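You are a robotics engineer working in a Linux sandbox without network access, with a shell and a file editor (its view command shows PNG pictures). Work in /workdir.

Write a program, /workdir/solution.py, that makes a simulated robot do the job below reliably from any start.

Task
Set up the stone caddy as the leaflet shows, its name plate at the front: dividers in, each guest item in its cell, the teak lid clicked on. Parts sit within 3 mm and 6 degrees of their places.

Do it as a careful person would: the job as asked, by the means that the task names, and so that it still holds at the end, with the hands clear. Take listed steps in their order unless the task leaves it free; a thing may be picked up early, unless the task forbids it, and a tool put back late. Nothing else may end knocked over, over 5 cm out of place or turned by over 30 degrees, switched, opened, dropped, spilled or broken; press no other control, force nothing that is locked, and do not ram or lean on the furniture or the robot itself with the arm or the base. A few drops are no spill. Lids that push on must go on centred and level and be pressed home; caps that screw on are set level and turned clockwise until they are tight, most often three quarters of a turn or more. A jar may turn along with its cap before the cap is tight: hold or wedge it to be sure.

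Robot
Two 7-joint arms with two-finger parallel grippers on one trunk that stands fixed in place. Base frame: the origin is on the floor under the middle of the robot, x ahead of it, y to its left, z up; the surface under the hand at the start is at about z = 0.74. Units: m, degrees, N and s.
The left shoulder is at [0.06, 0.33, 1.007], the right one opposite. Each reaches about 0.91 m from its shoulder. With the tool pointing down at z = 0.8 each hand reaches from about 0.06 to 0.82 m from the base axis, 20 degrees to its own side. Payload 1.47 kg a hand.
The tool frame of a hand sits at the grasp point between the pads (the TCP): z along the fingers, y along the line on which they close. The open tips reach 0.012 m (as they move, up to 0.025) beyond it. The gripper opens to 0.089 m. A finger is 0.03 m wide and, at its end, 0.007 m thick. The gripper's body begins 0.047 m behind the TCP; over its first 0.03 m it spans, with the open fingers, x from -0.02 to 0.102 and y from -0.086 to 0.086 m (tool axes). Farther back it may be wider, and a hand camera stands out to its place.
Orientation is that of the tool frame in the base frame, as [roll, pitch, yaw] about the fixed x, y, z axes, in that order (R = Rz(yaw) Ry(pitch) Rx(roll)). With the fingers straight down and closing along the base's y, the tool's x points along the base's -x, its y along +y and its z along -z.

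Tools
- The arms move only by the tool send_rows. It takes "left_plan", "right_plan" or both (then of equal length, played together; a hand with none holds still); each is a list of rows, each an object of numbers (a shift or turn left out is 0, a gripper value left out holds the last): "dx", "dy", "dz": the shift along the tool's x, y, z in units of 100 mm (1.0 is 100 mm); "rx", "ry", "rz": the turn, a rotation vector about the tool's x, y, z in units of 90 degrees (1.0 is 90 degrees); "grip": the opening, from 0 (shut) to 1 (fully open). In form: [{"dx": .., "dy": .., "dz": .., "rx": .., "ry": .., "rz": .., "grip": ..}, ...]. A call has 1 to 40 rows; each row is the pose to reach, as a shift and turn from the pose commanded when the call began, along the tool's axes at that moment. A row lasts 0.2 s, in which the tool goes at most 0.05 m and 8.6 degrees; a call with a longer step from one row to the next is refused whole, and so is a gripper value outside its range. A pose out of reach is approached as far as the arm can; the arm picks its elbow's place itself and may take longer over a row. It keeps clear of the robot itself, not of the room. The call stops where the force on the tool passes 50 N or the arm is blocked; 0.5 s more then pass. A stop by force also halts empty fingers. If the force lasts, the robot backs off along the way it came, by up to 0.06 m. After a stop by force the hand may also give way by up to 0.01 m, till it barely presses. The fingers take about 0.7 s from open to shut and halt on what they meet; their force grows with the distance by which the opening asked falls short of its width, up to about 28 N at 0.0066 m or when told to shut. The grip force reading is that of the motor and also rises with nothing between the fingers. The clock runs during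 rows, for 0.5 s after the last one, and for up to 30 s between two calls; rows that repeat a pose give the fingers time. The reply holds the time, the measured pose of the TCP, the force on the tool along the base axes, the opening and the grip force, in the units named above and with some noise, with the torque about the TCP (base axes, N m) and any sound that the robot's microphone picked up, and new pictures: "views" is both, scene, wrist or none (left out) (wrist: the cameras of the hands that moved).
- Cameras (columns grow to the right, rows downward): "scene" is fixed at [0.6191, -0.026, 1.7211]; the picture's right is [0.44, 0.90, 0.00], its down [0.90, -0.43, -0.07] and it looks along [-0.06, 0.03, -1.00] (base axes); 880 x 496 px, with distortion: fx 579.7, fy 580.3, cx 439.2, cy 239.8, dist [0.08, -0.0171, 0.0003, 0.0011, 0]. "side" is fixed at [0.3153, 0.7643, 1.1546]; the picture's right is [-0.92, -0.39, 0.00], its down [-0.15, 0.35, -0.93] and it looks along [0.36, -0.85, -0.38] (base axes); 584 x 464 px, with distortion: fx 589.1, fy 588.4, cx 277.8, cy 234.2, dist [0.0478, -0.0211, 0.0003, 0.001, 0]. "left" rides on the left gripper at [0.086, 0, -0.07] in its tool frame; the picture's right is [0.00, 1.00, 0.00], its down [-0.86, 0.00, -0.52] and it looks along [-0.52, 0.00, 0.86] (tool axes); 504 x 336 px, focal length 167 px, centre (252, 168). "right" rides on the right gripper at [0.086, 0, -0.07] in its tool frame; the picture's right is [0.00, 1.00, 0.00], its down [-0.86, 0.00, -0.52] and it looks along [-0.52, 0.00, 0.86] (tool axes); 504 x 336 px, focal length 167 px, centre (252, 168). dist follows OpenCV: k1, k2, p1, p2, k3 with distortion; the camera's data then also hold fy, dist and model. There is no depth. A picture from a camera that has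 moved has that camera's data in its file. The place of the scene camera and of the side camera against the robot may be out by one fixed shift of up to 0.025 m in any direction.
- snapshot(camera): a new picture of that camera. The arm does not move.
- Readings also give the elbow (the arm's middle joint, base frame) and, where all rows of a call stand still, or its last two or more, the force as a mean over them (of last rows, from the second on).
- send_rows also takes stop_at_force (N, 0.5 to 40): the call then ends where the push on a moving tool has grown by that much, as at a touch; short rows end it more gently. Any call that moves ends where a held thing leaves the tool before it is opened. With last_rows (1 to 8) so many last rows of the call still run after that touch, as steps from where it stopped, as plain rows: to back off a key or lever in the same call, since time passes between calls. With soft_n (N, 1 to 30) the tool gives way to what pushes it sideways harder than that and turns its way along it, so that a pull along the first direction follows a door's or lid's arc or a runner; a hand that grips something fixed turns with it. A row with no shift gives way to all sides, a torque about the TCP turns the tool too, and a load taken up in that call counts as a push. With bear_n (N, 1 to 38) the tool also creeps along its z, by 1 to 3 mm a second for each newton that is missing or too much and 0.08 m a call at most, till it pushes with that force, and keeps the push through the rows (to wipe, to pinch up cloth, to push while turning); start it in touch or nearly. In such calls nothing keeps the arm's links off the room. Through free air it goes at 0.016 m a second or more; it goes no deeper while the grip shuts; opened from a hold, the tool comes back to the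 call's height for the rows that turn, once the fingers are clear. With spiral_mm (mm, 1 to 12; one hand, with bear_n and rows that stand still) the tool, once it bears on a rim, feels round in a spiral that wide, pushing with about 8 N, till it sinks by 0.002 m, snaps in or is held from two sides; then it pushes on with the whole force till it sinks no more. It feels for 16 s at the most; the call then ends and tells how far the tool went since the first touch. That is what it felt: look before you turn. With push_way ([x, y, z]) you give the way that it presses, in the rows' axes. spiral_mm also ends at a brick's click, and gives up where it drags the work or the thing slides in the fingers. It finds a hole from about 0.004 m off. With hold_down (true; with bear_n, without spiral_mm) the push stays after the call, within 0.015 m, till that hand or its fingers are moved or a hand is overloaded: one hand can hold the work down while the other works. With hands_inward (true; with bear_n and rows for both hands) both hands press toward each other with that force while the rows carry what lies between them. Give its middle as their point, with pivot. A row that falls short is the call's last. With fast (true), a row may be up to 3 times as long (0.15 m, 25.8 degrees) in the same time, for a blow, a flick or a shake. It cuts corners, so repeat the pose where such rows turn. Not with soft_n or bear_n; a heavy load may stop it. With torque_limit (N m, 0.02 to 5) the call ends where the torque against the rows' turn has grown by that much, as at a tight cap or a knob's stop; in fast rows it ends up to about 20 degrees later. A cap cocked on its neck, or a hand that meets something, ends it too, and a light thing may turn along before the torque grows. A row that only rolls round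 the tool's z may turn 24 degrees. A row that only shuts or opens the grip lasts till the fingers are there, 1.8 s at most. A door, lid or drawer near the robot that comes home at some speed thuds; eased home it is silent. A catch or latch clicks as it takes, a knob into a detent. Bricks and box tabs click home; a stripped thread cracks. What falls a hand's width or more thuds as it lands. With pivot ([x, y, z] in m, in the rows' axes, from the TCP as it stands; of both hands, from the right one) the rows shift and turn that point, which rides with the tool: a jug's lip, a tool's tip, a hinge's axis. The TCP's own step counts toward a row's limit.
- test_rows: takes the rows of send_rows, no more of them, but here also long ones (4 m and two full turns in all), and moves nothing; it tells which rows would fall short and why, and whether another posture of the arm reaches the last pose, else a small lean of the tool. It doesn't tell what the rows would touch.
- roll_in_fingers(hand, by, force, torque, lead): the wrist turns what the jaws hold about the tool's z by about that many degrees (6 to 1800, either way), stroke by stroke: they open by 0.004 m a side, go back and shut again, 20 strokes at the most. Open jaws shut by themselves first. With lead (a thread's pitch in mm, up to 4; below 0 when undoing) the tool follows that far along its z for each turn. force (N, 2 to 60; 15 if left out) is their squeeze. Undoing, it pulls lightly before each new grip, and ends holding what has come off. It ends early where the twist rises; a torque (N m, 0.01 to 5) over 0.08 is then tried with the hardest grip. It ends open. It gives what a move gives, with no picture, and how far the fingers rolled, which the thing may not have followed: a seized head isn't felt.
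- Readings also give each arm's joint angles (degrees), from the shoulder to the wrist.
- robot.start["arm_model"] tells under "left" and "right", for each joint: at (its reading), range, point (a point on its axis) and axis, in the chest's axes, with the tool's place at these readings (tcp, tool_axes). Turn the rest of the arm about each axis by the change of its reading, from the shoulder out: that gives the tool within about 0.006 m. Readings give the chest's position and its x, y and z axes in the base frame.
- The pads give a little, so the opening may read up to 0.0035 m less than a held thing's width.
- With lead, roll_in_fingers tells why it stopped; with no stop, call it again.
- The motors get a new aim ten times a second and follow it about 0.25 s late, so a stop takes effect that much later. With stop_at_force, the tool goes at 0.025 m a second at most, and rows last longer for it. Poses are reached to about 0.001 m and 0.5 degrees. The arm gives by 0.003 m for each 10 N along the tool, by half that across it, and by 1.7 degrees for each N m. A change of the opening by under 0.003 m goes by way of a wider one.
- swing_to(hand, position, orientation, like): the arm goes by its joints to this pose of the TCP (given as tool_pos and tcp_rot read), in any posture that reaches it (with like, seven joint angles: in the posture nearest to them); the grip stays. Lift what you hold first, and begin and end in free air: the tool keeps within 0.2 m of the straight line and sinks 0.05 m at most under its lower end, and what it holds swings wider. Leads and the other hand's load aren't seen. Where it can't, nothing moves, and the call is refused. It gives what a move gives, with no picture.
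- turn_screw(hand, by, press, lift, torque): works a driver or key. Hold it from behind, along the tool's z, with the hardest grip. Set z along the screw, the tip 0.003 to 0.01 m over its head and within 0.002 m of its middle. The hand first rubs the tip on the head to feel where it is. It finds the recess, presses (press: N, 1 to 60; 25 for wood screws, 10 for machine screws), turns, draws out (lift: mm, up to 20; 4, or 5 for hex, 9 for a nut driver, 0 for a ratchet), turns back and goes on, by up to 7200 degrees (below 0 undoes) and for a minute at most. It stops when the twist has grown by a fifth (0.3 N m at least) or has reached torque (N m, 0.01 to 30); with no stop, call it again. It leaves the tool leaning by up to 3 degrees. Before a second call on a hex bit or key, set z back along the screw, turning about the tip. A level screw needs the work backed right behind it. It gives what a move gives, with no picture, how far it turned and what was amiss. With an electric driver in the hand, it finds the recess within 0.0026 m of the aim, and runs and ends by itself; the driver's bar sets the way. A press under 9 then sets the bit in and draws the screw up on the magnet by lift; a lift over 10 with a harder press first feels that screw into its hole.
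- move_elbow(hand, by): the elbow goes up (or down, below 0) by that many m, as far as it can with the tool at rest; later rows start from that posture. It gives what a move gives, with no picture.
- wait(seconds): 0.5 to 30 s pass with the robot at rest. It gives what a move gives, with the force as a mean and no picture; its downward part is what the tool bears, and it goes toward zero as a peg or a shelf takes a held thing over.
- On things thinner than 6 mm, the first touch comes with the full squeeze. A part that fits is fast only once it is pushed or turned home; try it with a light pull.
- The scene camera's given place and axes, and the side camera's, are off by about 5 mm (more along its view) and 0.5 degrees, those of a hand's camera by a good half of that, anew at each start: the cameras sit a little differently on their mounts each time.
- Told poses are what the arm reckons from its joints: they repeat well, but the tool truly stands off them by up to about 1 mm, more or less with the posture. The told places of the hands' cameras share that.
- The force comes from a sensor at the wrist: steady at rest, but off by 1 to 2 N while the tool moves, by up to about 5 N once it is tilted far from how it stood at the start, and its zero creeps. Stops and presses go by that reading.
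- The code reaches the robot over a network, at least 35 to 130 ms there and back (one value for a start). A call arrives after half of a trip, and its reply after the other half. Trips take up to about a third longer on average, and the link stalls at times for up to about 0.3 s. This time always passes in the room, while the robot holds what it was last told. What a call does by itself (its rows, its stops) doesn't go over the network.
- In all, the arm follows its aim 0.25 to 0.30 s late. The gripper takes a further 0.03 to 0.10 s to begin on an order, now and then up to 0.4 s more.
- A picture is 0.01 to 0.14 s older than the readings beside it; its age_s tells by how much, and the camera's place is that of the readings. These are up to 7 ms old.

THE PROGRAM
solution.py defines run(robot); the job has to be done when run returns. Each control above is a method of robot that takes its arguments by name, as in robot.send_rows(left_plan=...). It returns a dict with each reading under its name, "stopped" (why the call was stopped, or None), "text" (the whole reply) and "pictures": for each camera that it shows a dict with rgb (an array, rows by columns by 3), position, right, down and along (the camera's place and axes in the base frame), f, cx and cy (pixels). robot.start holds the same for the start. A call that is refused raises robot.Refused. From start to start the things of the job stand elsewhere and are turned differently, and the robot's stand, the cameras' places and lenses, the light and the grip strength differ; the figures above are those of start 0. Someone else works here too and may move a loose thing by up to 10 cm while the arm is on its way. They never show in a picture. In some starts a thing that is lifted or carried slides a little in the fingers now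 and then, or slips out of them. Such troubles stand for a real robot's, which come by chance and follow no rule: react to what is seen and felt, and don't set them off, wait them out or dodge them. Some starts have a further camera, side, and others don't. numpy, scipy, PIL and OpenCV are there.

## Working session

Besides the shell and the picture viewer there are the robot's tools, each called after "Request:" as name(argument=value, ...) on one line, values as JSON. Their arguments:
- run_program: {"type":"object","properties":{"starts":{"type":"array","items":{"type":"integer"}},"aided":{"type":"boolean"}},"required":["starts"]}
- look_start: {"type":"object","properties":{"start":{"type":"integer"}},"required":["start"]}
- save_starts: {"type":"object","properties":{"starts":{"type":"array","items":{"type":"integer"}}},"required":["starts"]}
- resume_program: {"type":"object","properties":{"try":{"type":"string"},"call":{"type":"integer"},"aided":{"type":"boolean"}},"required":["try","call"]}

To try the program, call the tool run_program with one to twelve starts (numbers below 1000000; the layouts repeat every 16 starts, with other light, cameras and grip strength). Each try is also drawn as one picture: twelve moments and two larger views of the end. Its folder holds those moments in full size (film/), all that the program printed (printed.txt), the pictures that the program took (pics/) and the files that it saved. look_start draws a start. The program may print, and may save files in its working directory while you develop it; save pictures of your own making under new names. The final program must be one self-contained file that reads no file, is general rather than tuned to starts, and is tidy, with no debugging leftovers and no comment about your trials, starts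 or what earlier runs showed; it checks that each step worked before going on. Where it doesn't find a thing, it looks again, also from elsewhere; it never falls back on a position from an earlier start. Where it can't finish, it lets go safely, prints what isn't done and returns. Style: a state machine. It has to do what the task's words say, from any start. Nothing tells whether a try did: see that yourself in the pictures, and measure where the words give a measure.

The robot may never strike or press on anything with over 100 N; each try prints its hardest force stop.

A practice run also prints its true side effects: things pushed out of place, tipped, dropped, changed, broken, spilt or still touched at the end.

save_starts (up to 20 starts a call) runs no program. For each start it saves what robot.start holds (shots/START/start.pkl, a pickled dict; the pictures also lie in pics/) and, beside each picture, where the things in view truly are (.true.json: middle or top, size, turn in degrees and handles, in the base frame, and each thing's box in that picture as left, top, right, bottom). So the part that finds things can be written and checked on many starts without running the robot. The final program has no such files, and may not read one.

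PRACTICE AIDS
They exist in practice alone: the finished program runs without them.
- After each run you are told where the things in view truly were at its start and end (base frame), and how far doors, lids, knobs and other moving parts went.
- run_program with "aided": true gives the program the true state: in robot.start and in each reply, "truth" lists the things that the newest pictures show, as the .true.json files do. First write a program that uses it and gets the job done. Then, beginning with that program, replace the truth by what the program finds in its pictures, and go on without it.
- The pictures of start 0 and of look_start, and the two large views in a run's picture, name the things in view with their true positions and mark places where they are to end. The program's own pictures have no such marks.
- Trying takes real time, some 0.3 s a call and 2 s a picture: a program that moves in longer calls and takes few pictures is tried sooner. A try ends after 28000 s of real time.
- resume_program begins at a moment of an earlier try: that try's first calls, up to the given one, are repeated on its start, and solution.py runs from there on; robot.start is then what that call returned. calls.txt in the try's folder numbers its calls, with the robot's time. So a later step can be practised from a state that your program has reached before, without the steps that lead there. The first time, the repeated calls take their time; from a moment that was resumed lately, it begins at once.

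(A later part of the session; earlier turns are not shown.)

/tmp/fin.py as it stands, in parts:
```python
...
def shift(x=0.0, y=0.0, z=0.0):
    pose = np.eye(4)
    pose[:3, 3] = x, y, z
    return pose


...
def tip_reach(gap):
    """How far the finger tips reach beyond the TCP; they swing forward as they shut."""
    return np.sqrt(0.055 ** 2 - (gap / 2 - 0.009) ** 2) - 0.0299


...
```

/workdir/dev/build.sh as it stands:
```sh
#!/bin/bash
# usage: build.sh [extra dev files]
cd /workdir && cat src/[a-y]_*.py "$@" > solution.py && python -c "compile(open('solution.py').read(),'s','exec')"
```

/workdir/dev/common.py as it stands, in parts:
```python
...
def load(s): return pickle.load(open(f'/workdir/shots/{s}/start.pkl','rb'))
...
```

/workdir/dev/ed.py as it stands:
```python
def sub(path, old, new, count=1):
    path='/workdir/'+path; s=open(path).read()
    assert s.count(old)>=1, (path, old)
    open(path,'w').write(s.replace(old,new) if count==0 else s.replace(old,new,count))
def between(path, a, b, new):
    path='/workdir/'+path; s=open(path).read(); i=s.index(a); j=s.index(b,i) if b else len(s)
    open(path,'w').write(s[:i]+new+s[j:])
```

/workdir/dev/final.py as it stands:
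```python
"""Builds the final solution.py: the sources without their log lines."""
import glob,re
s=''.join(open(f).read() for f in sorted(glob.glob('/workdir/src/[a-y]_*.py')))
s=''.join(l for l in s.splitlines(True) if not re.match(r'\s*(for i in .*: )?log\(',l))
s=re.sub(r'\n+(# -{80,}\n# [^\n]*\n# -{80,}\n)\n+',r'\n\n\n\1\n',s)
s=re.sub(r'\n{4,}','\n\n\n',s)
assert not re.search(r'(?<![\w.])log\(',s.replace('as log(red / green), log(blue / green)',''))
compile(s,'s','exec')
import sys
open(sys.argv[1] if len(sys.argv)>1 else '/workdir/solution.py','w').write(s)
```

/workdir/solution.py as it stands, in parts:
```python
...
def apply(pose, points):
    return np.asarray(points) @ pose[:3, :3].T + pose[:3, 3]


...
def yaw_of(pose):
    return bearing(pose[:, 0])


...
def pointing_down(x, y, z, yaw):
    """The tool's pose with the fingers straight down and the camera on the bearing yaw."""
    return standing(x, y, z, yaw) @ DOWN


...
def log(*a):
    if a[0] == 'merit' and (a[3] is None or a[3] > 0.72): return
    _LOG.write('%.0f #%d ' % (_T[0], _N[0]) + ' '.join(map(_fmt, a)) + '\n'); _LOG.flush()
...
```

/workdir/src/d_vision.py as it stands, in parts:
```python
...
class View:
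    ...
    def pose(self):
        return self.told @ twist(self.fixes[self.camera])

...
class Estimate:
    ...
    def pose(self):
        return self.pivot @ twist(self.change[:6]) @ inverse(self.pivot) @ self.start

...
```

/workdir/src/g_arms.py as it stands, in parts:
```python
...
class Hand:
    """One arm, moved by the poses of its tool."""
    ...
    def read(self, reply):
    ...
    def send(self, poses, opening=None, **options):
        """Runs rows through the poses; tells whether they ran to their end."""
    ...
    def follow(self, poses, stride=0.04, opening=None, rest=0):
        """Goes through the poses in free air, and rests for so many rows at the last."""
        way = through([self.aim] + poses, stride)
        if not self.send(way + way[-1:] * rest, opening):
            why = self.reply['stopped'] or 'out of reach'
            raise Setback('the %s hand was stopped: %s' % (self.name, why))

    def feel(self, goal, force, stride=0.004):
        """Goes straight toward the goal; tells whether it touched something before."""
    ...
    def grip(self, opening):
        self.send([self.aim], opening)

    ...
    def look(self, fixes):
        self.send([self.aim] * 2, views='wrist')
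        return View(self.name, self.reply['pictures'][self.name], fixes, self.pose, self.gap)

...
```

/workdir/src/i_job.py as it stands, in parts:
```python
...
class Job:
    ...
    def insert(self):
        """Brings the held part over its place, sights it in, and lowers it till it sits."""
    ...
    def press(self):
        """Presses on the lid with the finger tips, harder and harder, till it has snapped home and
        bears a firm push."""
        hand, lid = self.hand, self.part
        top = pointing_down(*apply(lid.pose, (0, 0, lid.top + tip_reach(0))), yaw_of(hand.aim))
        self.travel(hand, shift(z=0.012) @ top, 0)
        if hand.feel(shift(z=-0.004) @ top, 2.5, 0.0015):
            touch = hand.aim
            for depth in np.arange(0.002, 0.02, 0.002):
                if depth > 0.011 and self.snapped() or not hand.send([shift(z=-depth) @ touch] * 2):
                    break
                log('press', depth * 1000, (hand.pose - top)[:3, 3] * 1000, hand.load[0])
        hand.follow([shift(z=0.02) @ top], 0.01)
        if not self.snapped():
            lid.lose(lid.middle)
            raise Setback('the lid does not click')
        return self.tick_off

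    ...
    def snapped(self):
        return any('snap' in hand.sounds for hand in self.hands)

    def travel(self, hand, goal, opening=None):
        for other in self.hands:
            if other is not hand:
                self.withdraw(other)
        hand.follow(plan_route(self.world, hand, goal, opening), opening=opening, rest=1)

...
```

```bash
cd /workdir; for r in runs/034_*; do echo "== $r"; grep -e 'lower teak' -e "'heard'" -e ' press [0-9]' $r/log.txt | sed 's/send_rows stopped in row.*got//' | cut -c1-130 | awk '{printf "%s | ", $0} END{print ""}' | sed 's/[0-9]* #[0-9]* //g' | cut -c1-600; done
```

```text
== runs/034_start26
lower teak lid at [-0.30 0.24 -0.86] [-0.10 0.00 -0.05] | press 2.00 [0.45 0.75 0.34] [-0.70 -0.50 3.20] | press 4.00 [1.15 1.15 -0.06] [-1.60 -1.40 6.20] | press 6.00 [1.55 0.85 -0.26] [-1.70 -1.50 8.70] |   ! send_rows None {'heard': 'snap'} | press 8.00 [1.35 1.25 -1.06] [-3.10 -1.90 10.60] | press 10.00 [1.75 1.65 -1.16] [-3.60 -2.40 13.60] | 
== runs/034_start27
lower teak lid at [0.49 0.45 -0.50] [-0.00 -0.00 0.16] | press 2.00 [0.57 -0.28 0.54] [-0.90 0.60 3.40] | press 4.00 [0.87 -0.58 0.34] [-1.20 0.90 6.50] | press 6.00 [1.17 -0.68 0.14] [-2.10 0.70 9.20] |   ! send_rows None {'heard': 'snap'} | press 8.00 [1.17 -0.78 -0.76] [-3.40 1.50 11.10] | press 10.00 [1.57 -1.08 -0.86] [-4.00 1.30 13.70] | 
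== runs/034_start28
lower teak lid at [-0.18 -0.25 -0.51] [-0.10 -0.10 -0.04] | press 2.00 [0.09 -0.78 0.04] [-0.30 -0.10 3.20] | press 4.00 [0.29 -0.98 -0.06] [-0.70 0.10 6.20] |   ! send_rows None {'heard': 'snap'} | press 6.00 [0.59 -1.28 -1.16] [-2.20 1.70 9.40] | press 8.00 [0.69 -1.58 -1.26] [-1.90 0.70 11.40] | press 10.00 [0.99 -2.08 -1.26] [-3.20 1.50 14.90] | 
== runs/034_start29
lower teak lid at [0.39 0.17 -0.53] [0.20 -0.10 0.10] | press 2.00 [-0.17 0.46 0.34] [-0.90 0.50 3.30] | press 4.00 [0.23 0.96 0.24] [-1.50 0.20 6.50] | press 6.00 [0.53 1.36 0.04] [-1.90 -0.60 9.10] |   ! send_rows None {'heard': 'snap'} | press 8.00 [-0.07 1.16 -0.86] [-1.90 -1.90 11.10] | press 10.00 [0.13 1.46 -0.96] [-1.40 -1.00 11.60] | 
== runs/034_start30
lower teak lid at [0.00 0.36 -0.83] [0.10 -0.00 -0.11] |   !  {'heard': 'snap'} | press 2.00 [-0.32 0.40 0.64] [-0.10 -0.10 3.50] | press 4.00 [0.28 0.70 0.64] [-0.80 -0.90 7.00] | press 6.00 [0.38 0.70 0.54] [-1.00 -0.60 9.60] | press 8.00 [0.78 1.20 0.44] [-1.60 -1.80 12.90] | press 10.00 [0.98 1.80 0.44] [-1.80 -1.80 15.70] | 
== runs/034_start31
lower teak lid at [0.03 0.01 -2.09] [0.10 -0.20 -0.03] | press 2.00 [0.27 0.27 0.94] [-0.40 0.00 4.30] | press 4.00 [0.67 0.27 0.94] [-1.10 0.20 7.20] | press 6.00 [1.07 0.57 0.74] [-2.40 -0.70 10.10] |   ! send_rows None {'heard': 'snap'} | press 8.00 [0.77 0.77 -0.36] [-2.60 -1.90 12.10] | press 10.00 [1.07 0.97 -0.46] [-3.00 -1.40 14.50] | 
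== runs/034_start32
lower teak lid at [-0.15 -0.24 -1.04] [0.10 0.10 -0.23] | press 2.00 [0.87 0.21 0.74] [-0.70 0.40 4.30] | press 4.00 [0.97 -0.39 0.44] [-1.40 1.20 7.90] |   ! send_rows None {'heard': 'snap'} | press 6.00 [0.87 -0.39 -0.56] [-1.90 1.70 10.30] | press 8.00 [1.17 -0.89 -0.66] [-2.30 2.10 14.10] | press 10.00 [1.27 -1.09 -0.76] [-2.30 2.40 17.40] | 
== runs/034_start33
lower teak lid at [0.02 -0.59 -5.30] [-0.10 -0.10 -0.14] | lower teak lid at [-0.07 -0.09 -0.40] [-0.10 -0.10 -0.14] | press 2.00 [0.40 0.56 0.44] [-0.40 -1.10 3.40] | press 4.00 [0.60 0.46 0.24] [-0.60 -0.70 5.90] | press 6.00 [0.50 0.46 0.44] [-1.10 -1.40 9.10] |   ! send_rows None {'heard': 'snap'} | press 8.00 [0.60 0.76 -0.66] [-2.40 -2.40 11.70] | press 10.00 [1.10 1.26 -0.76] [-2.60 -2.90 14.70] | 
== runs/034_start34
lower teak lid at [-0.09 -0.02 -0.72] [-0.30 -0.10 0.33] | press 2.00 [0.44 1.08 0.74] [-1.30 -0.40 3.50] | press 4.00 [0.44 0.98 0.54] [-1.30 -0.50 6.00] | press 6.00 [0.74 1.28 0.24] [-2.00 -1.10 9.00] |   ! send_rows None {'heard': 'snap'} | press 8.00 [0.74 1.38 -0.36] [-3.40 -2.30 11.80] | press 10.00 [0.84 1.38 -0.56] [-2.90 -2.00 13.90] | 
== runs/034_start35
lower teak lid at [-0.26 0.24 -0.69] [0.10 0.10 -0.22] | press 2.00 [0.77 0.10 0.64] [-1.20 0.00 3.90] | press 4.00 [0.87 0.40 0.44] [-1.30 -0.70 7.40] | press 6.00 [1.17 0.50 0.24] [-2.00 -0.80 10.40] |   ! send_rows None {'heard': 'snap'} | press 8.00 [1.27 0.50 -0.66] [-3.10 -1.60 12.90] | press 10.00 [1.77 0.90 -0.76] [-3.90 -2.20 16.10] | 
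== runs/034_start36
lower teak lid at [-0.23 0.08 -1.41] [0.10 -0.10 0.10] | press 2.00 [1.16 0.45 1.34] [-1.20 -0.50 3.90] | press 4.00 [1.16 0.55 1.24] [-1.10 -0.70 6.30] | press 6.00 [1.66 0.75 0.84] [-2.00 -1.60 9.20] |   ! send_rows None {'heard': 'snap'} | press 8.00 [1.46 1.15 0.04] [-3.40 -1.80 11.50] | press 10.00 [1.86 1.45 -0.06] [-3.60 -2.50 13.90] | 
== runs/034_start37
lower teak lid at [-0.01 0.22 -1.28] [0.10 -0.00 -0.08] | press 2.00 [0.45 0.75 0.04] [0.10 -2.00 4.00] | press 4.00 [0.55 0.65 -0.16] [-0.20 -1.40 6.80] | press 6.00 [0.65 1.35 -0.26] [-0.80 -2.60 9.80] |   ! send_rows None {'heard': 'snap'} | press 8.00 [0.65 1.25 -1.26] [-2.30 -3.30 11.60] | press 10.00 [1.15 1.65 -1.26] [-2.80 -3.90 14.50] | 
```

View /workdir/runs/034_start30/film.png

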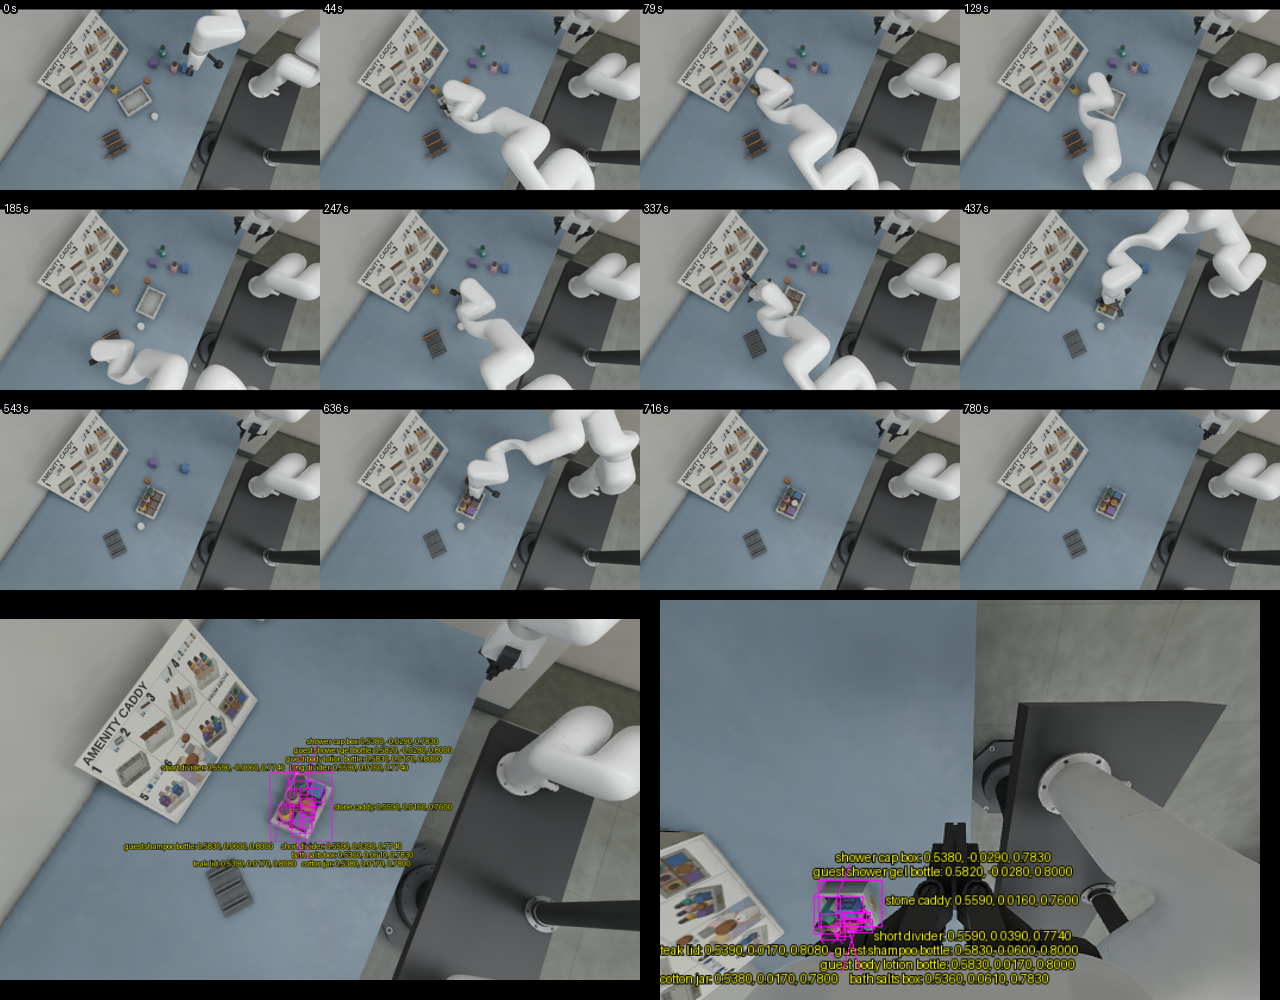

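```bash
cd /workdir; tail -32 runs/034_start30/log.txt | cut -c1-260; tail -22 runs/034_start30/calls.txt | cut -c1-250; grep -l snap runs/*/log.txt | wc -l; grep -H "as was asked.*snap" runs/*/log.txt | cut -c1-60; cat dev/e_lid3.py | head -60
```

```text
692 #308 track caddy [-0.82 0.12 -0.00] [-0.00 -0.00 0.58] 173 178
703 #312 lower cotton jar at [0.00 -0.04 -2.67] [-0.10 0.20 -0.09]
704 #313    push [-0.10 -0.25 -2.57] [0.11 -0.01 -2.45] [0.05 0.02 0.03]
706 #315 > check cotton jar left
708 #317 track cotton jar [-0.20 -0.63 2.44] [0.40 -1.64 -0.00] 113 141
708 #317 track cotton jar [0.34 -0.66 0.00] [-0.00 -0.00 0.00] 104 134
708 #317 > survey cotton jar left
716 #320 > choose cotton jar left
716 #320 > pick_to_insert teak lid right
725 #323 refine teak lid merit 0.95 share 0.96 85 climb [-1.00 -2.00] moved [-0.82 -0.67] 0.00 at [637.76 -94.87]
732 #326 refine teak lid merit 0.90 share 0.87 174 climb [0.00 0.00] moved [0.10 0.24] 0.00 at [637.86 -94.63]
737 #330 grip teak lid 35.70 24.80 slant 0.00 lean 0.00 play 12.00
738 #331 > insert teak lid right
748 #334   true-hold [0.01 -0.26 -0.07] tilt 0
748 #334 hold teak lid [0.01 -0.12 -0.27] [0.00 -0.00 -0.00] 47 53
748 #334 track caddy [0.64 -0.23 0.00] [0.00 0.00 -0.51] 134 148
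748 #334 track cotton jar [-0.40 0.09 -0.00] [0.00 -0.00 -0.00] 46 80
755 #337 lower teak lid at [0.00 0.36 -0.83] [0.10 -0.00 -0.11]
758 #339 > check teak lid right
760 #341 track teak lid [0.19 0.43 1.72] [-1.40 -0.37 -0.00] 71 78
760 #341 track teak lid [0.91 0.46 0.00] [-0.00 -0.00 0.00] 59 66
760 #341 > press teak lid right
765 #343   ! send_rows stopped in row 10 (right hand): the force on the tool changed by as much as was asked; the commanded pose now lies on the row's line, as far along as the tool got {'heard': 'snap'}
766 #344 press 2.00 [-0.32 0.40 0.64] [-0.10 -0.10 3.50]
767 #345 press 4.00 [0.28 0.70 0.64] [-0.80 -0.90 7.00]
768 #346 press 6.00 [0.38 0.70 0.54] [-1.00 -0.60 9.60]
769 #347 press 8.00 [0.78 1.20 0.44] [-1.60 -1.80 12.90]
770 #348 press 10.00 [0.98 1.80 0.44] [-1.80 -1.80 15.70]
771 #349 > survey teak lid right
779 #352 > choose teak lid right
779 #352 > finish None right
779 #352 cpu 38.15
331 738.2 s send_rows
332 743.0 s send_rows
333 747.3 s send_rows
334 748.3 s send_rows
335 750.3 s send_rows
336 752.1 s send_rows
337 755.0 s send_rows
338 756.3 s send_rows
339 757.7 s send_rows
340 758.6 s send_rows
341 759.6 s send_rows
342 762.1 s send_rows
343 764.6 s send_rows
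344 765.6 s send_rows
345 766.6 s send_rows
346 767.6 s send_rows
347 768.6 s send_rows
348 769.5 s send_rows
349 770.7 s send_rows
350 774.9 s send_rows
351 779.4 s swing_to
352 779.5 s snapshot
25
runs/034_start30/log.txt:765 #343   ! send_rows stopped in r

def _choose(self):
    w = self.world; lid = self.part = w.lid
    if lid.pose is None and lid.fell_near is None: return self.search
    self.hand = hand = self.nearest(lid.middle if lid.pose is not None else lid.fell_near)
    if not hand.calibrated: return self.calibrate
    if lid.fell_near is not None: return self.examine
    log('STEP', _STEP[0], lid.rest, lean_of(lid.pose), lid.in_doubt)
    if _STEP[0] == 0:
        if lean_of(lid.pose) > 90: lid.pose = lid.turned_over(lid.pose)
        self.take([g for g in lid.grasps if 37 < g.slant < 39])
        _STEP[0] = 1
        import copy
        self.grasp = copy.copy(self.grasp); self.grasp.stands = False
        self.set_down()
        lid.fell_near = lid.middle
        return self.survey
    if _STEP[0] == 1:
        t = [t for t in _TR[0] if 'lid' in t['name']]
        self.take([Grasp((s * 0.005, 0, -0.002), 0.036, way=DOWN @ turn('y', s * 90)) for s in (1, -1)])
        _STEP[0] = 2
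        hand.follow([shift(z=0.12) @ hand.aim])
        options = []
        for yaw in range(0, 360, 15):
            for spin in range(0, 360, 15):
                pose = standing(*hand.aim[:2, 3], TABLE + 0.0165, yaw) @ turn('x', 135) @ turn('z', spin) @ shift(z=-0.007)
                tool = shift(z=0.003) @ pose @ inverse(hand.hold)
                pts = apply(tool, gripper_points(0.05))
                if tool[2, 2] < -0.65 and abs(tool[2, 1]) < 0.1 and hand.reaches(tool):
                    tool = shift(z=max(0, TABLE + 0.002 - pts[:, 2].min())) @ tool
                    options.append((tool[2, 3] - w.clearance(apply(tool, gripper_points(0.05))) + abs(hand.roll(tool)) / 1e5, len(options), tool))
        tool = min(options)[2]
        self.travel(hand, shift(z=0.03) @ tool)
        hand.follow([tool], 0.01)
        hand.grip(0.05)
        hand.follow([hand.aim @ shift(z=-0.05)])
        raise Setback('dropped')
    if _STEP[0] == 2:
        _STEP[0] = 3
        for yaw in (-50, 50): self.view_from(hand, lid.middle + (0, 0, 0.155), hand.azimuth(lid.pose) + yaw)
    if lean_of(lid.pose) < 5 and lid.rest == 'upright': return self.give_up
    return self.step_to_shift(lid)
_STEP = [0]
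Job.choose = _choose
Job.MOST_ATTEMPTS = 8
```

```bash
cd /workdir; cat > dev/e_snap.py <<'EOF'


def run(robot):
    robot.start = dict(robot.start)
    hand = Hand(robot, 'right', -1)
    def tell(w):
        T = [(t['name'][:6], t['centre'], t['tilt']) for t in (hand.reply.get('truth') or []) if t['name'] in ('teak lid', 'cotton jar')]
        print(w, np.round(hand.pose[:3, 3] * 1000, 1), hand.load[0], hand.reply.get('heard'), round(hand.gap * 1000, 1), T)
    tell('start')
    top = hand.pose
    hand.follow([shift(z=0.02) @ top], 0.01); hand.look({'right': np.zeros(6)}); tell('up')
    hand.feel(shift(z=-0.004) @ top, 2.5, 0.0015); tell('touch')
    touch = hand.aim
    for depth in np.arange(0.002, 0.026, 0.002):
        hand.send([shift(z=-depth) @ touch] * 2); tell('press %.0f' % (depth * 1000))
    hand.follow([shift(z=0.02) @ top], 0.01); hand.look({'right': np.zeros(6)}); tell('up')
EOF
dev/build.sh dev/e_snap.py
```

```text
(no output)
```

Request:
resume_program(try="034_start30", call=348, aided=true)

```text
start 30: the program ran to its end; ended at 785 s after 17 calls; force stops 0; side effects: none; picture: runs/035_start30/film.png
truly, at the start (base frame, m): stone caddy middle [0.642, 0.043, 0.76], turned 59.0 degrees; long divider middle [0.6, 0.313, 0.766], turned -127.0 degrees; short divider middle [0.636, 0.286, 0.766], turned -127.0 degrees; short divider middle [0.672, 0.259, 0.766], turned -127.0 degrees; guest shampoo bottle middle [0.767, 0.037, 0.786], turned 105.0 degrees; guest body lotion bottle middle [0.53, -0.219, 0.786], turned 81.0 degrees; guest shower gel bottle middle [0.63, -0.28, 0.786], turned -60.0 degrees; bath salts box middle [0.649, -0.199, 0.769], turned 109.0 degrees; shower cap box middle [0.473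, -0.244, 0.769], turned -170.0 degrees; cotton jar middle [0.508, 0.075, 0.766], turned 150.0 degrees; teak lid middle [0.638, -0.095, 0.747], turned -8.0 degrees
truly, at the end (base frame, m): stone caddy middle [0.559, 0.016, 0.76], turned -90.0 degrees; long divider middle [0.56, 0.017, 0.774], turned 90.0 degrees; short divider middle [0.56, 0.039, 0.774], turned -180.0 degrees; short divider middle [0.56, -0.006, 0.774], turned -180.0 degrees; guest shampoo bottle middle [0.583, 0.06, 0.8], turned 165.0 degrees; guest body lotion bottle middle [0.583, 0.017, 0.8], turned 126.0 degrees; guest shower gel bottle middle [0.582, -0.028, 0.8], turned -120.0 degrees; bath salts box middle [0.538, 0.061, 0.783], turned -90.0 degrees; shower cap box middle [0.538, -0.029, 0.783], turned 0.0 degrees; cotton jar middle [0.54, 0.019, 0.78], turned -12.0 degrees; teak lid middle [0.54, 0.019, 0.807], turned -173.0 degrees; divider stand middle [0.635, 0.287, 0.748], turned -127.0 degrees; leaflet middle [0.928, -0.015, 0.873], turned -93.0 degrees
start [538.7  17.3 837.8] [-2.3 -2.2 14.5] None 0.0 [('cotton', [0.537, 0.017, 0.78], 1), ('teak l', [0.538, 0.017, 0.807], 1)]
up [537.9  16.  848.9] [0.96 0.34 0.39] None 0.0 [('cotton', [0.537, 0.017, 0.78], 0), ('teak l', [0.537, 0.017, 0.807], 0)]
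touch [537.9  16.6 838.3] [0.6 0.1 0.9] None 0.0 [('cotton', [0.537, 0.017, 0.78], 0), ('teak l', [0.537, 0.017, 0.807], 0)]
press 2 [538.1  16.7 838.2] [-0.2 -0.5  3.5] None 0.0 [('cotton', [0.537, 0.017, 0.78], 0), ('teak l', [0.537, 0.017, 0.807], 0)]
press 4 [538.3  16.8 838.1] [-0.5 -0.5  6.7] None 0.0 [('cotton', [0.538, 0.017, 0.78], 0), ('teak l', [0.538, 0.017, 0.807], 0)]
press 6 [538.2  17.1 838. ] [-0.6 -1.4  9.6] None 0.0 [('cotton', [0.538, 0.017, 0.78], 0), ('teak l', [0.538, 0.017, 0.807], 0)]
press 8 [538.6  17.3 837.9] [-1.7 -1.6 12.5] None 0.0 [('cotton', [0.538, 0.018, 0.78], 0), ('teak l', [0.538, 0.018, 0.807], 0)]
press 10 [538.9  17.8 838. ] [-1.9 -1.7 15.5] None 0.0 [('cotton', [0.538, 0.018, 0.78], 0), ('teak l', [0.538, 0.018, 0.807], 0)]
press 12 [539.3  18.2 837.9] [-2.4 -2.7 18.5] None 0.0 [('cotton', [0.539, 0.018, 0.78], 0), ('teak l', [0.539, 0.018, 0.807], 0)]
press 14 [540.   19.  837.9] [-3.5 -3.6 21.9] None 0.0 [('cotton', [0.539, 0.019, 0.78], 1), ('teak l', [0.539, 0.019, 0.807], 1)]
press 16 [540.2  19.3 837.8] [-3.7 -4.5 24.8] None 0.0 [('cotton', [0.54, 0.019, 0.78], 1), ('teak l', [0.54, 0.019, 0.807], 1)]
press 18 [540.4  19.3 837.8] [-4.1 -4.1 27.4] None 0.0 [('cotton', [0.54, 0.019, 0.78], 0), ('teak l', [0.54, 0.019, 0.807], 0)]
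press 20 [540.4  19.4 837.8] [-4.3 -5.5 29.1] None 0.0 [('cotton', [0.54, 0.019, 0.78], 0), ('teak l', [0.54, 0.019, 0.807], 1)]
press 22 [540.5  19.4 837.7] [-5.7 -5.7 32.1] None 0.0 [('cotton', [0.54, 0.019, 0.78], 0), ('teak l', [0.54, 0.019, 0.807], 0)]
press 24 [540.1  19.7 837.7] [-6.5 -7.8 35.8] None 0.0 [('cotton', [0.54, 0.019, 0.78], 1), ('teak l', [0.54, 0.02, 0.807], 1)]
up [537.6  16.8 857.8] [ 0.86  0.12 -0.03] None 0.0 [('cotton', [0.54, 0.019, 0.78], 0), ('teak l', [0.54, 0.019, 0.807], 0)]
```

```bash
cd /workdir; cat runs/*/log.txt | grep -o "'heard': '[^']*'" | sort | uniq -c; for f in $(grep -l snap runs/*/log.txt); do echo "$f $(grep -c snap $f) $(grep -B1 snap $f | head -1 | cut -c1-60)"; done | head -14; cat > dev/e_snap.py <<'EOF'


def run(robot):
    stride, dx, dy = eval(open('/workdir/dev/param.txt').read())
    hand = Hand(robot, 'right', -1)
    fx = {'right': np.zeros(6)}
    def tell(w):
        T = [(t['centre'], t['tilt']) for t in (hand.reply.get('truth') or []) if t['name'] in ('teak lid', 'cotton jar')]
        print(w, np.round(hand.pose[:3, 3] * 1000, 1), hand.load[0], hand.sounds, round(hand.gap * 1000, 1), T); hand.sounds = ''
    tell('start')
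    start = hand.pose
    top = shift(dx, dy, -0.012) @ start
    hand.follow([shift(z=0.012) @ top])
    hand.feel(shift(z=-0.004) @ top, 2.5, stride); tell('touch')
    touch = hand.aim
    for depth in np.arange(0.002, 0.011, 0.002):
        hand.send([shift(z=-depth) @ touch] * 2); tell('press %.0f' % (depth * 1000))
    hand.follow([shift(z=0.02) @ start], 0.01, opening=0.042)
    low = start.copy(); low[2, 3] = 0.8015 + 0.004 + tip_reach(0.036)
    hand.follow([low], 0.01, rest=3); tell('round'); hand.grip(0.028); hand.send([hand.aim] * 4); tell('gripped')
    hand.follow([shift(z=0.006) @ low], 0.003, rest=4); tell('lifted')
    hand.follow([low], 0.003, rest=3); hand.grip(0.042); tell('down')
EOF
echo "0.0015,0,0" > dev/param.txt; dev/build.sh dev/e_snap.py
```

```text
     23 'heard': 'snap'
     26 'heard': 'thud'
runs/015_start0/log.txt 11 0 #0 > survey None None
runs/016_start0/log.txt 9 0 #0 > survey None None
runs/019_start0/log.txt 1 818 #106 lid 4.00 [-0.30 -0.60 -0.30] [-0.20 1.02 8.34 -0.03
runs/021_start1/log.txt 1 773 #368 click 6.00 [0.97 1.27 -0.50] [-1.20 -1.20 9.50]
runs/021_start3/log.txt 1 808 #390 click 4.00 [1.07 0.92 -0.40] [-1.30 -0.70 7.00]
runs/021_start4/log.txt 1 801 #351 click 6.00 [0.70 -1.09 -0.40] [-1.60 1.10 8.70]
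runs/021_start5/log.txt 1 879 #394 click 6.00 [0.61 1.01 0.80] [-2.00 -2.20 11.00]
runs/024_start10/log.txt 1 1341 #583 press 6.00 [0.95 0.50 0.44] [-1.50 -1.60 9.90]
runs/024_start12/log.txt 1 1286 #617 press 4.00 [1.22 -0.61 -0.06] [-1.60 0.00 7.00]
runs/024_start9/log.txt 1 1398 #600 lower teak lid at [-0.71 -0.14 -0.20] [-0.10 0.20 
runs/025_start11/log.txt 1 1425 #618 press 6.00 [1.35 -0.54 -0.26] [-0.80 0.60 8.30]
runs/025_start15/log.txt 1 1791 #757 press 6.00 [0.36 1.24 0.14] [0.20 -1.40 8.10]
runs/033_start16/log.txt 1 2133 #905 press 6.00 [0.54 -0.69 0.24] [-2.10 1.10 8.60]
runs/034_start26/log.txt 1 845 #376 press 6.00 [1.55 0.85 -0.26] [-1.70 -1.50 8.70]
```

Request:
resume_program(try="034_start30", call=342, aided=true)

```text
start 30: the program ran to its end; ended at 780 s after 14 calls; force stops 0; side effects: none; picture: runs/036_start30/film.png
truly, at the start (base frame, m): stone caddy middle [0.642, 0.043, 0.76], turned 59.0 degrees; long divider middle [0.6, 0.313, 0.766], turned -127.0 degrees; short divider middle [0.636, 0.286, 0.766], turned -127.0 degrees; short divider middle [0.672, 0.259, 0.766], turned -127.0 degrees; guest shampoo bottle middle [0.767, 0.037, 0.786], turned 105.0 degrees; guest body lotion bottle middle [0.53, -0.219, 0.786], turned 81.0 degrees; guest shower gel bottle middle [0.63, -0.28, 0.786], turned -60.0 degrees; bath salts box middle [0.649, -0.199, 0.769], turned 109.0 degrees; shower cap box middle [0.473, -0.244, 0.769], turned -170.0 degrees; cotton jar middle [0.508, 0.075, 0.766], turned 150.0 degrees; teak lid middle [0.638, -0.095, 0.747], turned -8.0 degrees
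truly, at the end (base frame, m): stone caddy middle [0.559, 0.016, 0.76], turned -90.0 degrees; long divider middle [0.559, 0.017, 0.774], turned 90.0 degrees; short divider middle [0.559, 0.039, 0.774], turned -180.0 degrees; short divider middle [0.559, -0.006, 0.774], turned -180.0 degrees; guest shampoo bottle middle [0.583, 0.06, 0.8], turned 166.0 degrees; guest body lotion bottle middle [0.583, 0.017, 0.8], turned 126.0 degrees; guest shower gel bottle middle [0.582, -0.029, 0.8], turned -120.0 degrees; bath salts box middle [0.538, 0.061, 0.783], turned -90.0 degrees; shower cap box middle [0.538, -0.029, 0.783], turned 0.0 degrees; cotton jar middle [0.539, 0.016, 0.78], turned -11.0 degrees; teak lid middle [0.539, 0.016, 0.807], turned -171.0 degrees; divider stand middle [0.635, 0.287, 0.748], turned -127.0 degrees; leaflet middle [0.928, -0.015, 0.873], turned -93.0 degrees
start [537.1  16.2 851.8] [0.4 0.5 0.3]  0.0 [([0.536, 0.016, 0.78], 0), ([0.537, 0.016, 0.808], 0)]
touch [538.2  16.  839.5] [0.6 0.  0.7]  0.0 [([0.536, 0.016, 0.78], 0), ([0.537, 0.016, 0.808], 0)]
press 2 [538.4  16.2 839.3] [ 0.2 -0.4  3.4]  0.0 [([0.536, 0.016, 0.78], 0), ([0.537, 0.016, 0.808], 0)]
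press 4 [538.5  16.5 839.2] [-0.2 -0.8  6.5]  0.0 [([0.537, 0.016, 0.78], 0), ([0.537, 0.017, 0.808], 0)]
press 6 [538.5  16.8 839. ] [-0.3 -1.2  9.1]  0.0 [([0.537, 0.016, 0.78], 1), ([0.537, 0.017, 0.808], 0)]
press 8 [538.6  17.1 838.3] [-1.4 -2.2 11.6] snap 0.0 [([0.537, 0.017, 0.78], 1), ([0.537, 0.017, 0.807], 1)]
press 10 [539.1  17.4 838.1] [-2.2 -2.3 14.3]  0.0 [([0.537, 0.017, 0.78], 1), ([0.538, 0.017, 0.807], 1)]
round [537.5  18.5 833.4] [-0.53  0.72  6.71]  42.7 [([0.537, 0.017, 0.78], 0), ([0.537, 0.017, 0.807], 0)]
gripped [539.   18.5 837.9] [-0.47  0.17 11.63]  30.4 [([0.538, 0.019, 0.781], 4), ([0.538, 0.021, 0.808], 4)]
lifted [538.4  17.  838.4] [0.87 0.69 4.58]  28.7 [([0.538, 0.018, 0.781], 4), ([0.538, 0.02, 0.808], 4)]
down [539.6  17.3 838.5] [ 0.67 -0.12  0.87]  42.0 [([0.539, 0.016, 0.78], 0), ([0.539, 0.016, 0.807], 0)]
```

```bash
cd /workdir; grep -A12 'lower teak' runs/024_start9/log.txt | cut -c1-240; grep -h -A3 "> press" runs/02[15]_*/log.txt | grep -c snap; python - <<'EOF'
import pickle
for n in (341,352):
    d=pickle.load(open('/workdir/runs/034_start30/views/%d.pkl'%n,'rb'))
    for t in d['truth']:
        if t['name'] in('teak lid','cotton jar'): print(n,t)
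for r in (26,27,31):
    import glob
    d=pickle.load(open(sorted(glob.glob('/workdir/runs/034_start%d/views/[0-9]*.pkl'%r))[-1],'rb'))
    for t in d['truth']:
        if t['name'] in('teak lid',): print(r,t)
EOF
echo "0.005,0,0" > dev/param.txt
```

```text
1398 #600 lower teak lid at [-0.71 -0.14 -0.20] [-0.10 0.20 0.17]
1399 #601   ! send_rows None {'heard': 'snap'}
1400 #602 > check teak lid left
1402 #604 track teak lid [-0.23 -0.28 0.69] [-1.21 -1.34 -0.00] 65 66
1402 #604 track teak lid [-0.17 -0.20 0.00] [-0.00 -0.00 0.00] 64 66
1402 #604 > press teak lid left
1409 #607 > survey teak lid left
1417 #610   TRUE shower cap [-54.33 53.33 -25.00] tilt 90
1417 #610 > choose teak lid left
1417 #610 > finish None left
1417 #610 cpu 92.58
0
341 {'name': 'cotton jar', 'centre': [0.537, 0.016, 0.78], 'size': [0.036, 0.036, 0.053], 'yaw': -12.0, 'tilt': 0, 'foot_top_z': [0.754, 0.807]}
341 {'name': 'teak lid', 'centre': [0.537, 0.016, 0.808], 'size': [0.036, 0.036, 0.014], 'yaw': -173.0, 'tilt': 0, 'foot_top_z': [0.801, 0.815]}
352 {'name': 'cotton jar', 'centre': [0.538, 0.017, 0.78], 'size': [0.036, 0.036, 0.053], 'yaw': -12.0, 'tilt': 0, 'foot_top_z': [0.754, 0.807]}
352 {'name': 'teak lid', 'centre': [0.539, 0.017, 0.808], 'size': [0.036, 0.036, 0.014], 'yaw': -173.0, 'tilt': 0, 'foot_top_z': [0.801, 0.815]}
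26 {'name': 'teak lid', 'centre': [0.543, 0.002, 0.807], 'size': [0.036, 0.036, 0.014], 'yaw': 131.0, 'tilt': 0, 'foot_top_z': [0.8, 0.814]}
27 {'name': 'teak lid', 'centre': [0.66, 0.198, 0.807], 'size': [0.036, 0.036, 0.014], 'yaw': -33.0, 'tilt': 0, 'foot_top_z': [0.8, 0.814]}
31 {'name': 'teak lid', 'centre': [0.541, 0.023, 0.807], 'size': [0.036, 0.036, 0.014], 'yaw': 60.0, 'tilt': 0, 'foot_top_z': [0.8, 0.814]}
```

Request:
resume_program(try="034_start30", call=342, aided=true)

```text
start 30: the program ran to its end; ended at 777 s after 14 calls; force stops 0; side effects: none; picture: runs/037_start30/film.png
truly, at the start (base frame, m): stone caddy middle [0.642, 0.043, 0.76], turned 59.0 degrees; long divider middle [0.6, 0.313, 0.766], turned -127.0 degrees; short divider middle [0.636, 0.286, 0.766], turned -127.0 degrees; short divider middle [0.672, 0.259, 0.766], turned -127.0 degrees; guest shampoo bottle middle [0.767, 0.037, 0.786], turned 105.0 degrees; guest body lotion bottle middle [0.53, -0.219, 0.786], turned 81.0 degrees; guest shower gel bottle middle [0.63, -0.28, 0.786], turned -60.0 degrees; bath salts box middle [0.649, -0.199, 0.769], turned 109.0 degrees; shower cap box middle [0.473, -0.244, 0.769], turned -170.0 degrees; cotton jar middle [0.508, 0.075, 0.766], turned 150.0 degrees; teak lid middle [0.638, -0.095, 0.747], turned -8.0 degrees
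truly, at the end (base frame, m): stone caddy middle [0.559, 0.016, 0.76], turned -90.0 degrees; long divider middle [0.559, 0.017, 0.774], turned 90.0 degrees; short divider middle [0.559, 0.039, 0.774], turned -180.0 degrees; short divider middle [0.559, -0.006, 0.774], turned -180.0 degrees; guest shampoo bottle middle [0.583, 0.06, 0.8], turned 166.0 degrees; guest body lotion bottle middle [0.583, 0.017, 0.8], turned 126.0 degrees; guest shower gel bottle middle [0.582, -0.029, 0.8], turned -120.0 degrees; bath salts box middle [0.538, 0.061, 0.783], turned -90.0 degrees; shower cap box middle [0.538, -0.029, 0.783], turned 0.0 degrees; cotton jar middle [0.539, 0.016, 0.78], turned -10.0 degrees; teak lid middle [0.539, 0.016, 0.807], turned -171.0 degrees; divider stand middle [0.635, 0.287, 0.748], turned -127.0 degrees; leaflet middle [0.928, -0.015, 0.873], turned -93.0 degrees
start [537.1  16.2 851.8] [0.4 0.5 0.3]  0.0 [([0.536, 0.016, 0.78], 0), ([0.537, 0.016, 0.808], 0)]
touch [538.3  16.  839.5] [0.5 0.  1.2]  0.0 [([0.536, 0.016, 0.781], 0), ([0.537, 0.016, 0.808], 0)]
press 2 [538.1  16.  839.3] [ 0.  -0.3  3.6]  0.0 [([0.536, 0.016, 0.78], 0), ([0.537, 0.016, 0.808], 0)]
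press 4 [538.4  16.4 839.2] [ 0.  -0.6  6.3]  0.0 [([0.537, 0.016, 0.78], 0), ([0.537, 0.017, 0.808], 0)]
press 6 [538.4  16.8 839. ] [-0.5 -1.3  9. ]  0.0 [([0.537, 0.016, 0.78], 0), ([0.537, 0.017, 0.808], 0)]
press 8 [538.5  17.  838.4] [-1.4 -2.  11.5] snap 0.0 [([0.537, 0.017, 0.78], 1), ([0.537, 0.017, 0.807], 1)]
press 10 [539.   17.7 838.1] [-2.  -2.6 14.7]  0.0 [([0.537, 0.017, 0.78], 1), ([0.537, 0.018, 0.807], 1)]
round [537.8  18.7 833.2] [-0.76  1.08  6.94]  43.0 [([0.537, 0.017, 0.78], 0), ([0.537, 0.017, 0.807], 0)]
gripped [539.2  18.6 838.1] [-1.01 -0.91 12.08]  30.1 [([0.538, 0.019, 0.781], 5), ([0.539, 0.021, 0.808], 5)]
lifted [538.2  17.4 838.5] [1.08 0.69 4.72]  28.7 [([0.538, 0.018, 0.781], 4), ([0.538, 0.02, 0.808], 4)]
down [539.5  17.6 838.7] [0.75 0.25 0.31]  42.3 [([0.539, 0.016, 0.78], 0), ([0.539, 0.016, 0.807], 0)]
```

```bash
cd /workdir; cat > dev/e_snap.py <<'EOF'


def run(robot):
    hand = Hand(robot, 'right', -1)
    def tell(w):
        T = [(t['centre'], t['tilt']) for t in (hand.reply.get('truth') or []) if t['name'] in ('teak lid', 'cotton jar')]
        print(w, np.round(hand.pose[:3, 3] * 1000, 1), hand.load[0], hand.sounds, T); hand.sounds = ''
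    top = shift(0, 0, -0.012) @ hand.pose
    hand.follow([shift(z=0.012) @ top])
    hand.feel(shift(z=-0.004) @ top, 2.5, 0.0015); tell('touch')
    touch = hand.pose
    for step in range(9):
        drift = (hand.pose - touch)[:3, 3]
        hand.send([shift(*-drift[:2], -0.002) @ hand.aim] * 2); tell('press %d' % step)
    hand.follow([shift(z=0.02) @ top], 0.01); tell('up')
EOF
dev/build.sh dev/e_snap.py
```

```text
(no output)
```

Request:
resume_program(try="034_start30", call=342, aided=true)

```text
start 30: the program ran to its end; ended at 773 s after 12 calls; force stops 0; side effects: none; picture: runs/038_start30/film.png
truly, at the start (base frame, m): stone caddy middle [0.642, 0.043, 0.76], turned 59.0 degrees; long divider middle [0.6, 0.313, 0.766], turned -127.0 degrees; short divider middle [0.636, 0.286, 0.766], turned -127.0 degrees; short divider middle [0.672, 0.259, 0.766], turned -127.0 degrees; guest shampoo bottle middle [0.767, 0.037, 0.786], turned 105.0 degrees; guest body lotion bottle middle [0.53, -0.219, 0.786], turned 81.0 degrees; guest shower gel bottle middle [0.63, -0.28, 0.786], turned -60.0 degrees; bath salts box middle [0.649, -0.199, 0.769], turned 109.0 degrees; shower cap box middle [0.473, -0.244, 0.769], turned -170.0 degrees; cotton jar middle [0.508, 0.075, 0.766], turned 150.0 degrees; teak lid middle [0.638, -0.095, 0.747], turned -8.0 degrees
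truly, at the end (base frame, m): stone caddy middle [0.559, 0.016, 0.76], turned -90.0 degrees; long divider middle [0.559, 0.016, 0.774], turned 90.0 degrees; short divider middle [0.559, 0.039, 0.774], turned -180.0 degrees; short divider middle [0.559, -0.006, 0.774], turned -179.0 degrees; guest shampoo bottle middle [0.583, 0.06, 0.8], turned 165.0 degrees; guest body lotion bottle middle [0.583, 0.017, 0.8], turned 126.0 degrees; guest shower gel bottle middle [0.582, -0.029, 0.8], turned -120.0 degrees; bath salts box middle [0.538, 0.061, 0.783], turned -90.0 degrees; shower cap box middle [0.538, -0.029, 0.783], turned 0.0 degrees; cotton jar middle [0.538, 0.017, 0.78], turned -13.0 degrees; teak lid middle [0.538, 0.017, 0.807], turned -173.0 degrees; divider stand middle [0.635, 0.287, 0.748], turned -127.0 degrees; leaflet middle [0.928, -0.015, 0.873], turned -93.0 degrees
touch [538.2  16.  839.5] [0.6 0.  0.7]  [([0.536, 0.016, 0.78], 0), ([0.537, 0.016, 0.808], 0)]
press 0 [538.4  16.2 839.3] [ 0.2 -0.4  3.4]  [([0.536, 0.016, 0.78], 0), ([0.537, 0.016, 0.808], 0)]
press 1 [538.2  16.3 839.2] [ 0.2 -0.6  5.9]  [([0.536, 0.016, 0.78], 0), ([0.537, 0.016, 0.808], 0)]
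press 2 [538.3  16.8 839. ] [-0.3 -1.1  8.9]  [([0.537, 0.016, 0.78], 0), ([0.537, 0.017, 0.808], 0)]
press 3 [538.2  16.3 838.3] [-0.9 -0.9 11. ] snap [([0.537, 0.016, 0.78], 0), ([0.537, 0.016, 0.807], 0)]
press 4 [538.4  16.5 838.2] [-1.3 -1.2 13.8]  [([0.537, 0.017, 0.78], 0), ([0.537, 0.017, 0.807], 0)]
press 5 [538.7  16.5 838.2] [-1.7 -0.8 15.2]  [([0.537, 0.017, 0.78], 0), ([0.537, 0.017, 0.807], 0)]
press 6 [538.8  16.7 837.9] [-1.4 -0.7 17.7]  [([0.537, 0.017, 0.78], 0), ([0.537, 0.017, 0.807], 0)]
press 7 [538.8  16.9 837.9] [-1.1 -0.7 20.2]  [([0.538, 0.017, 0.78], 0), ([0.538, 0.017, 0.807], 0)]
press 8 [538.8  16.7 837.9] [-0.8 -0.1 22.6]  [([0.538, 0.017, 0.78], 0), ([0.538, 0.017, 0.807], 0)]
up [537.6  16.7 859.5] [0.7 0.3 0.3]  [([0.538, 0.017, 0.78], 0), ([0.538, 0.017, 0.807], 0)]
```

```bash
cd /workdir; cat > /tmp/e.py <<'EOF'
import sys; sys.path.insert(0,'/workdir/dev')
from ed import *
between('src/i_job.py', '''        """Presses on the lid with the finger tips''', """        hand.follow([shift(z=0.02) @ top], 0.01)
        if not self.snapped():""", '''        """Presses on the lid with the finger tips, harder and harder, till it has snapped, has sunk
        home and bears a firm push. The arm gives sideways under the load; each step makes up for it."""
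        hand, lid = self.hand, self.part
        top = pointing_down(*apply(lid.pose, (0, 0, lid.top + tip_reach(0))), yaw_of(hand.aim))
        self.travel(hand, shift(z=0.012) @ top, 0)
        if hand.feel(shift(z=-0.004) @ top, 2.5, 0.0015):
            touch = hand.pose
            for step in range(10):
                x, y, z = (touch - hand.pose)[:3, 3]
                home = step >= 5 and z > 0.0008 and self.snapped()
                if home or not hand.send([shift(x, y, -0.002) @ hand.aim] * 2):
                    break
                log('press', step, (hand.pose - top)[:3, 3] * 1000, hand.load[0])
''')
sub('src/i_job.py', '''till it has snapped, has sunk
        home and bears a firm push. The arm gives sideways under the load; each step makes up for it."""''', '''till it has snapped, has
        sunk home and bears a firm push. Each step makes up for the arm's giving way sideways."""''')
EOF
grep -q "makes up for" src/i_job.py || python /tmp/e.py; grep -n -A20 'def press' src/i_job.py; python dev/final.py; awk 'length>100' solution.py; wc -l solution.py; cp solution.py dev/final_v1.py
```

```text
242:    def press(self):
243-        """Presses on the lid with the finger tips, harder and harder, till it has snapped, has
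244-        sunk home and bears a firm push. Each step makes up for the arm's giving way sideways."""
245-        hand, lid = self.hand, self.part
246-        top = pointing_down(*apply(lid.pose, (0, 0, lid.top + tip_reach(0))), yaw_of(hand.aim))
247-        self.travel(hand, shift(z=0.012) @ top, 0)
248-        if hand.feel(shift(z=-0.004) @ top, 2.5, 0.0015):
249-            touch = hand.pose
250-            for step in range(10):
251-                x, y, z = (touch - hand.pose)[:3, 3]
252-                home = step >= 5 and z > 0.0008 and self.snapped()
253-                if home or not hand.send([shift(x, y, -0.002) @ hand.aim] * 2):
254-                    break
255-                log('press', step, (hand.pose - top)[:3, 3] * 1000, hand.load[0])
256-        hand.follow([shift(z=0.02) @ top], 0.01)
257-        if not self.snapped():
258-            lid.lose(lid.middle)
259-            raise Setback('the lid does not click')
260-        return self.tick_off
261-
262-    def tick_off(self):
2211 solution.py
```

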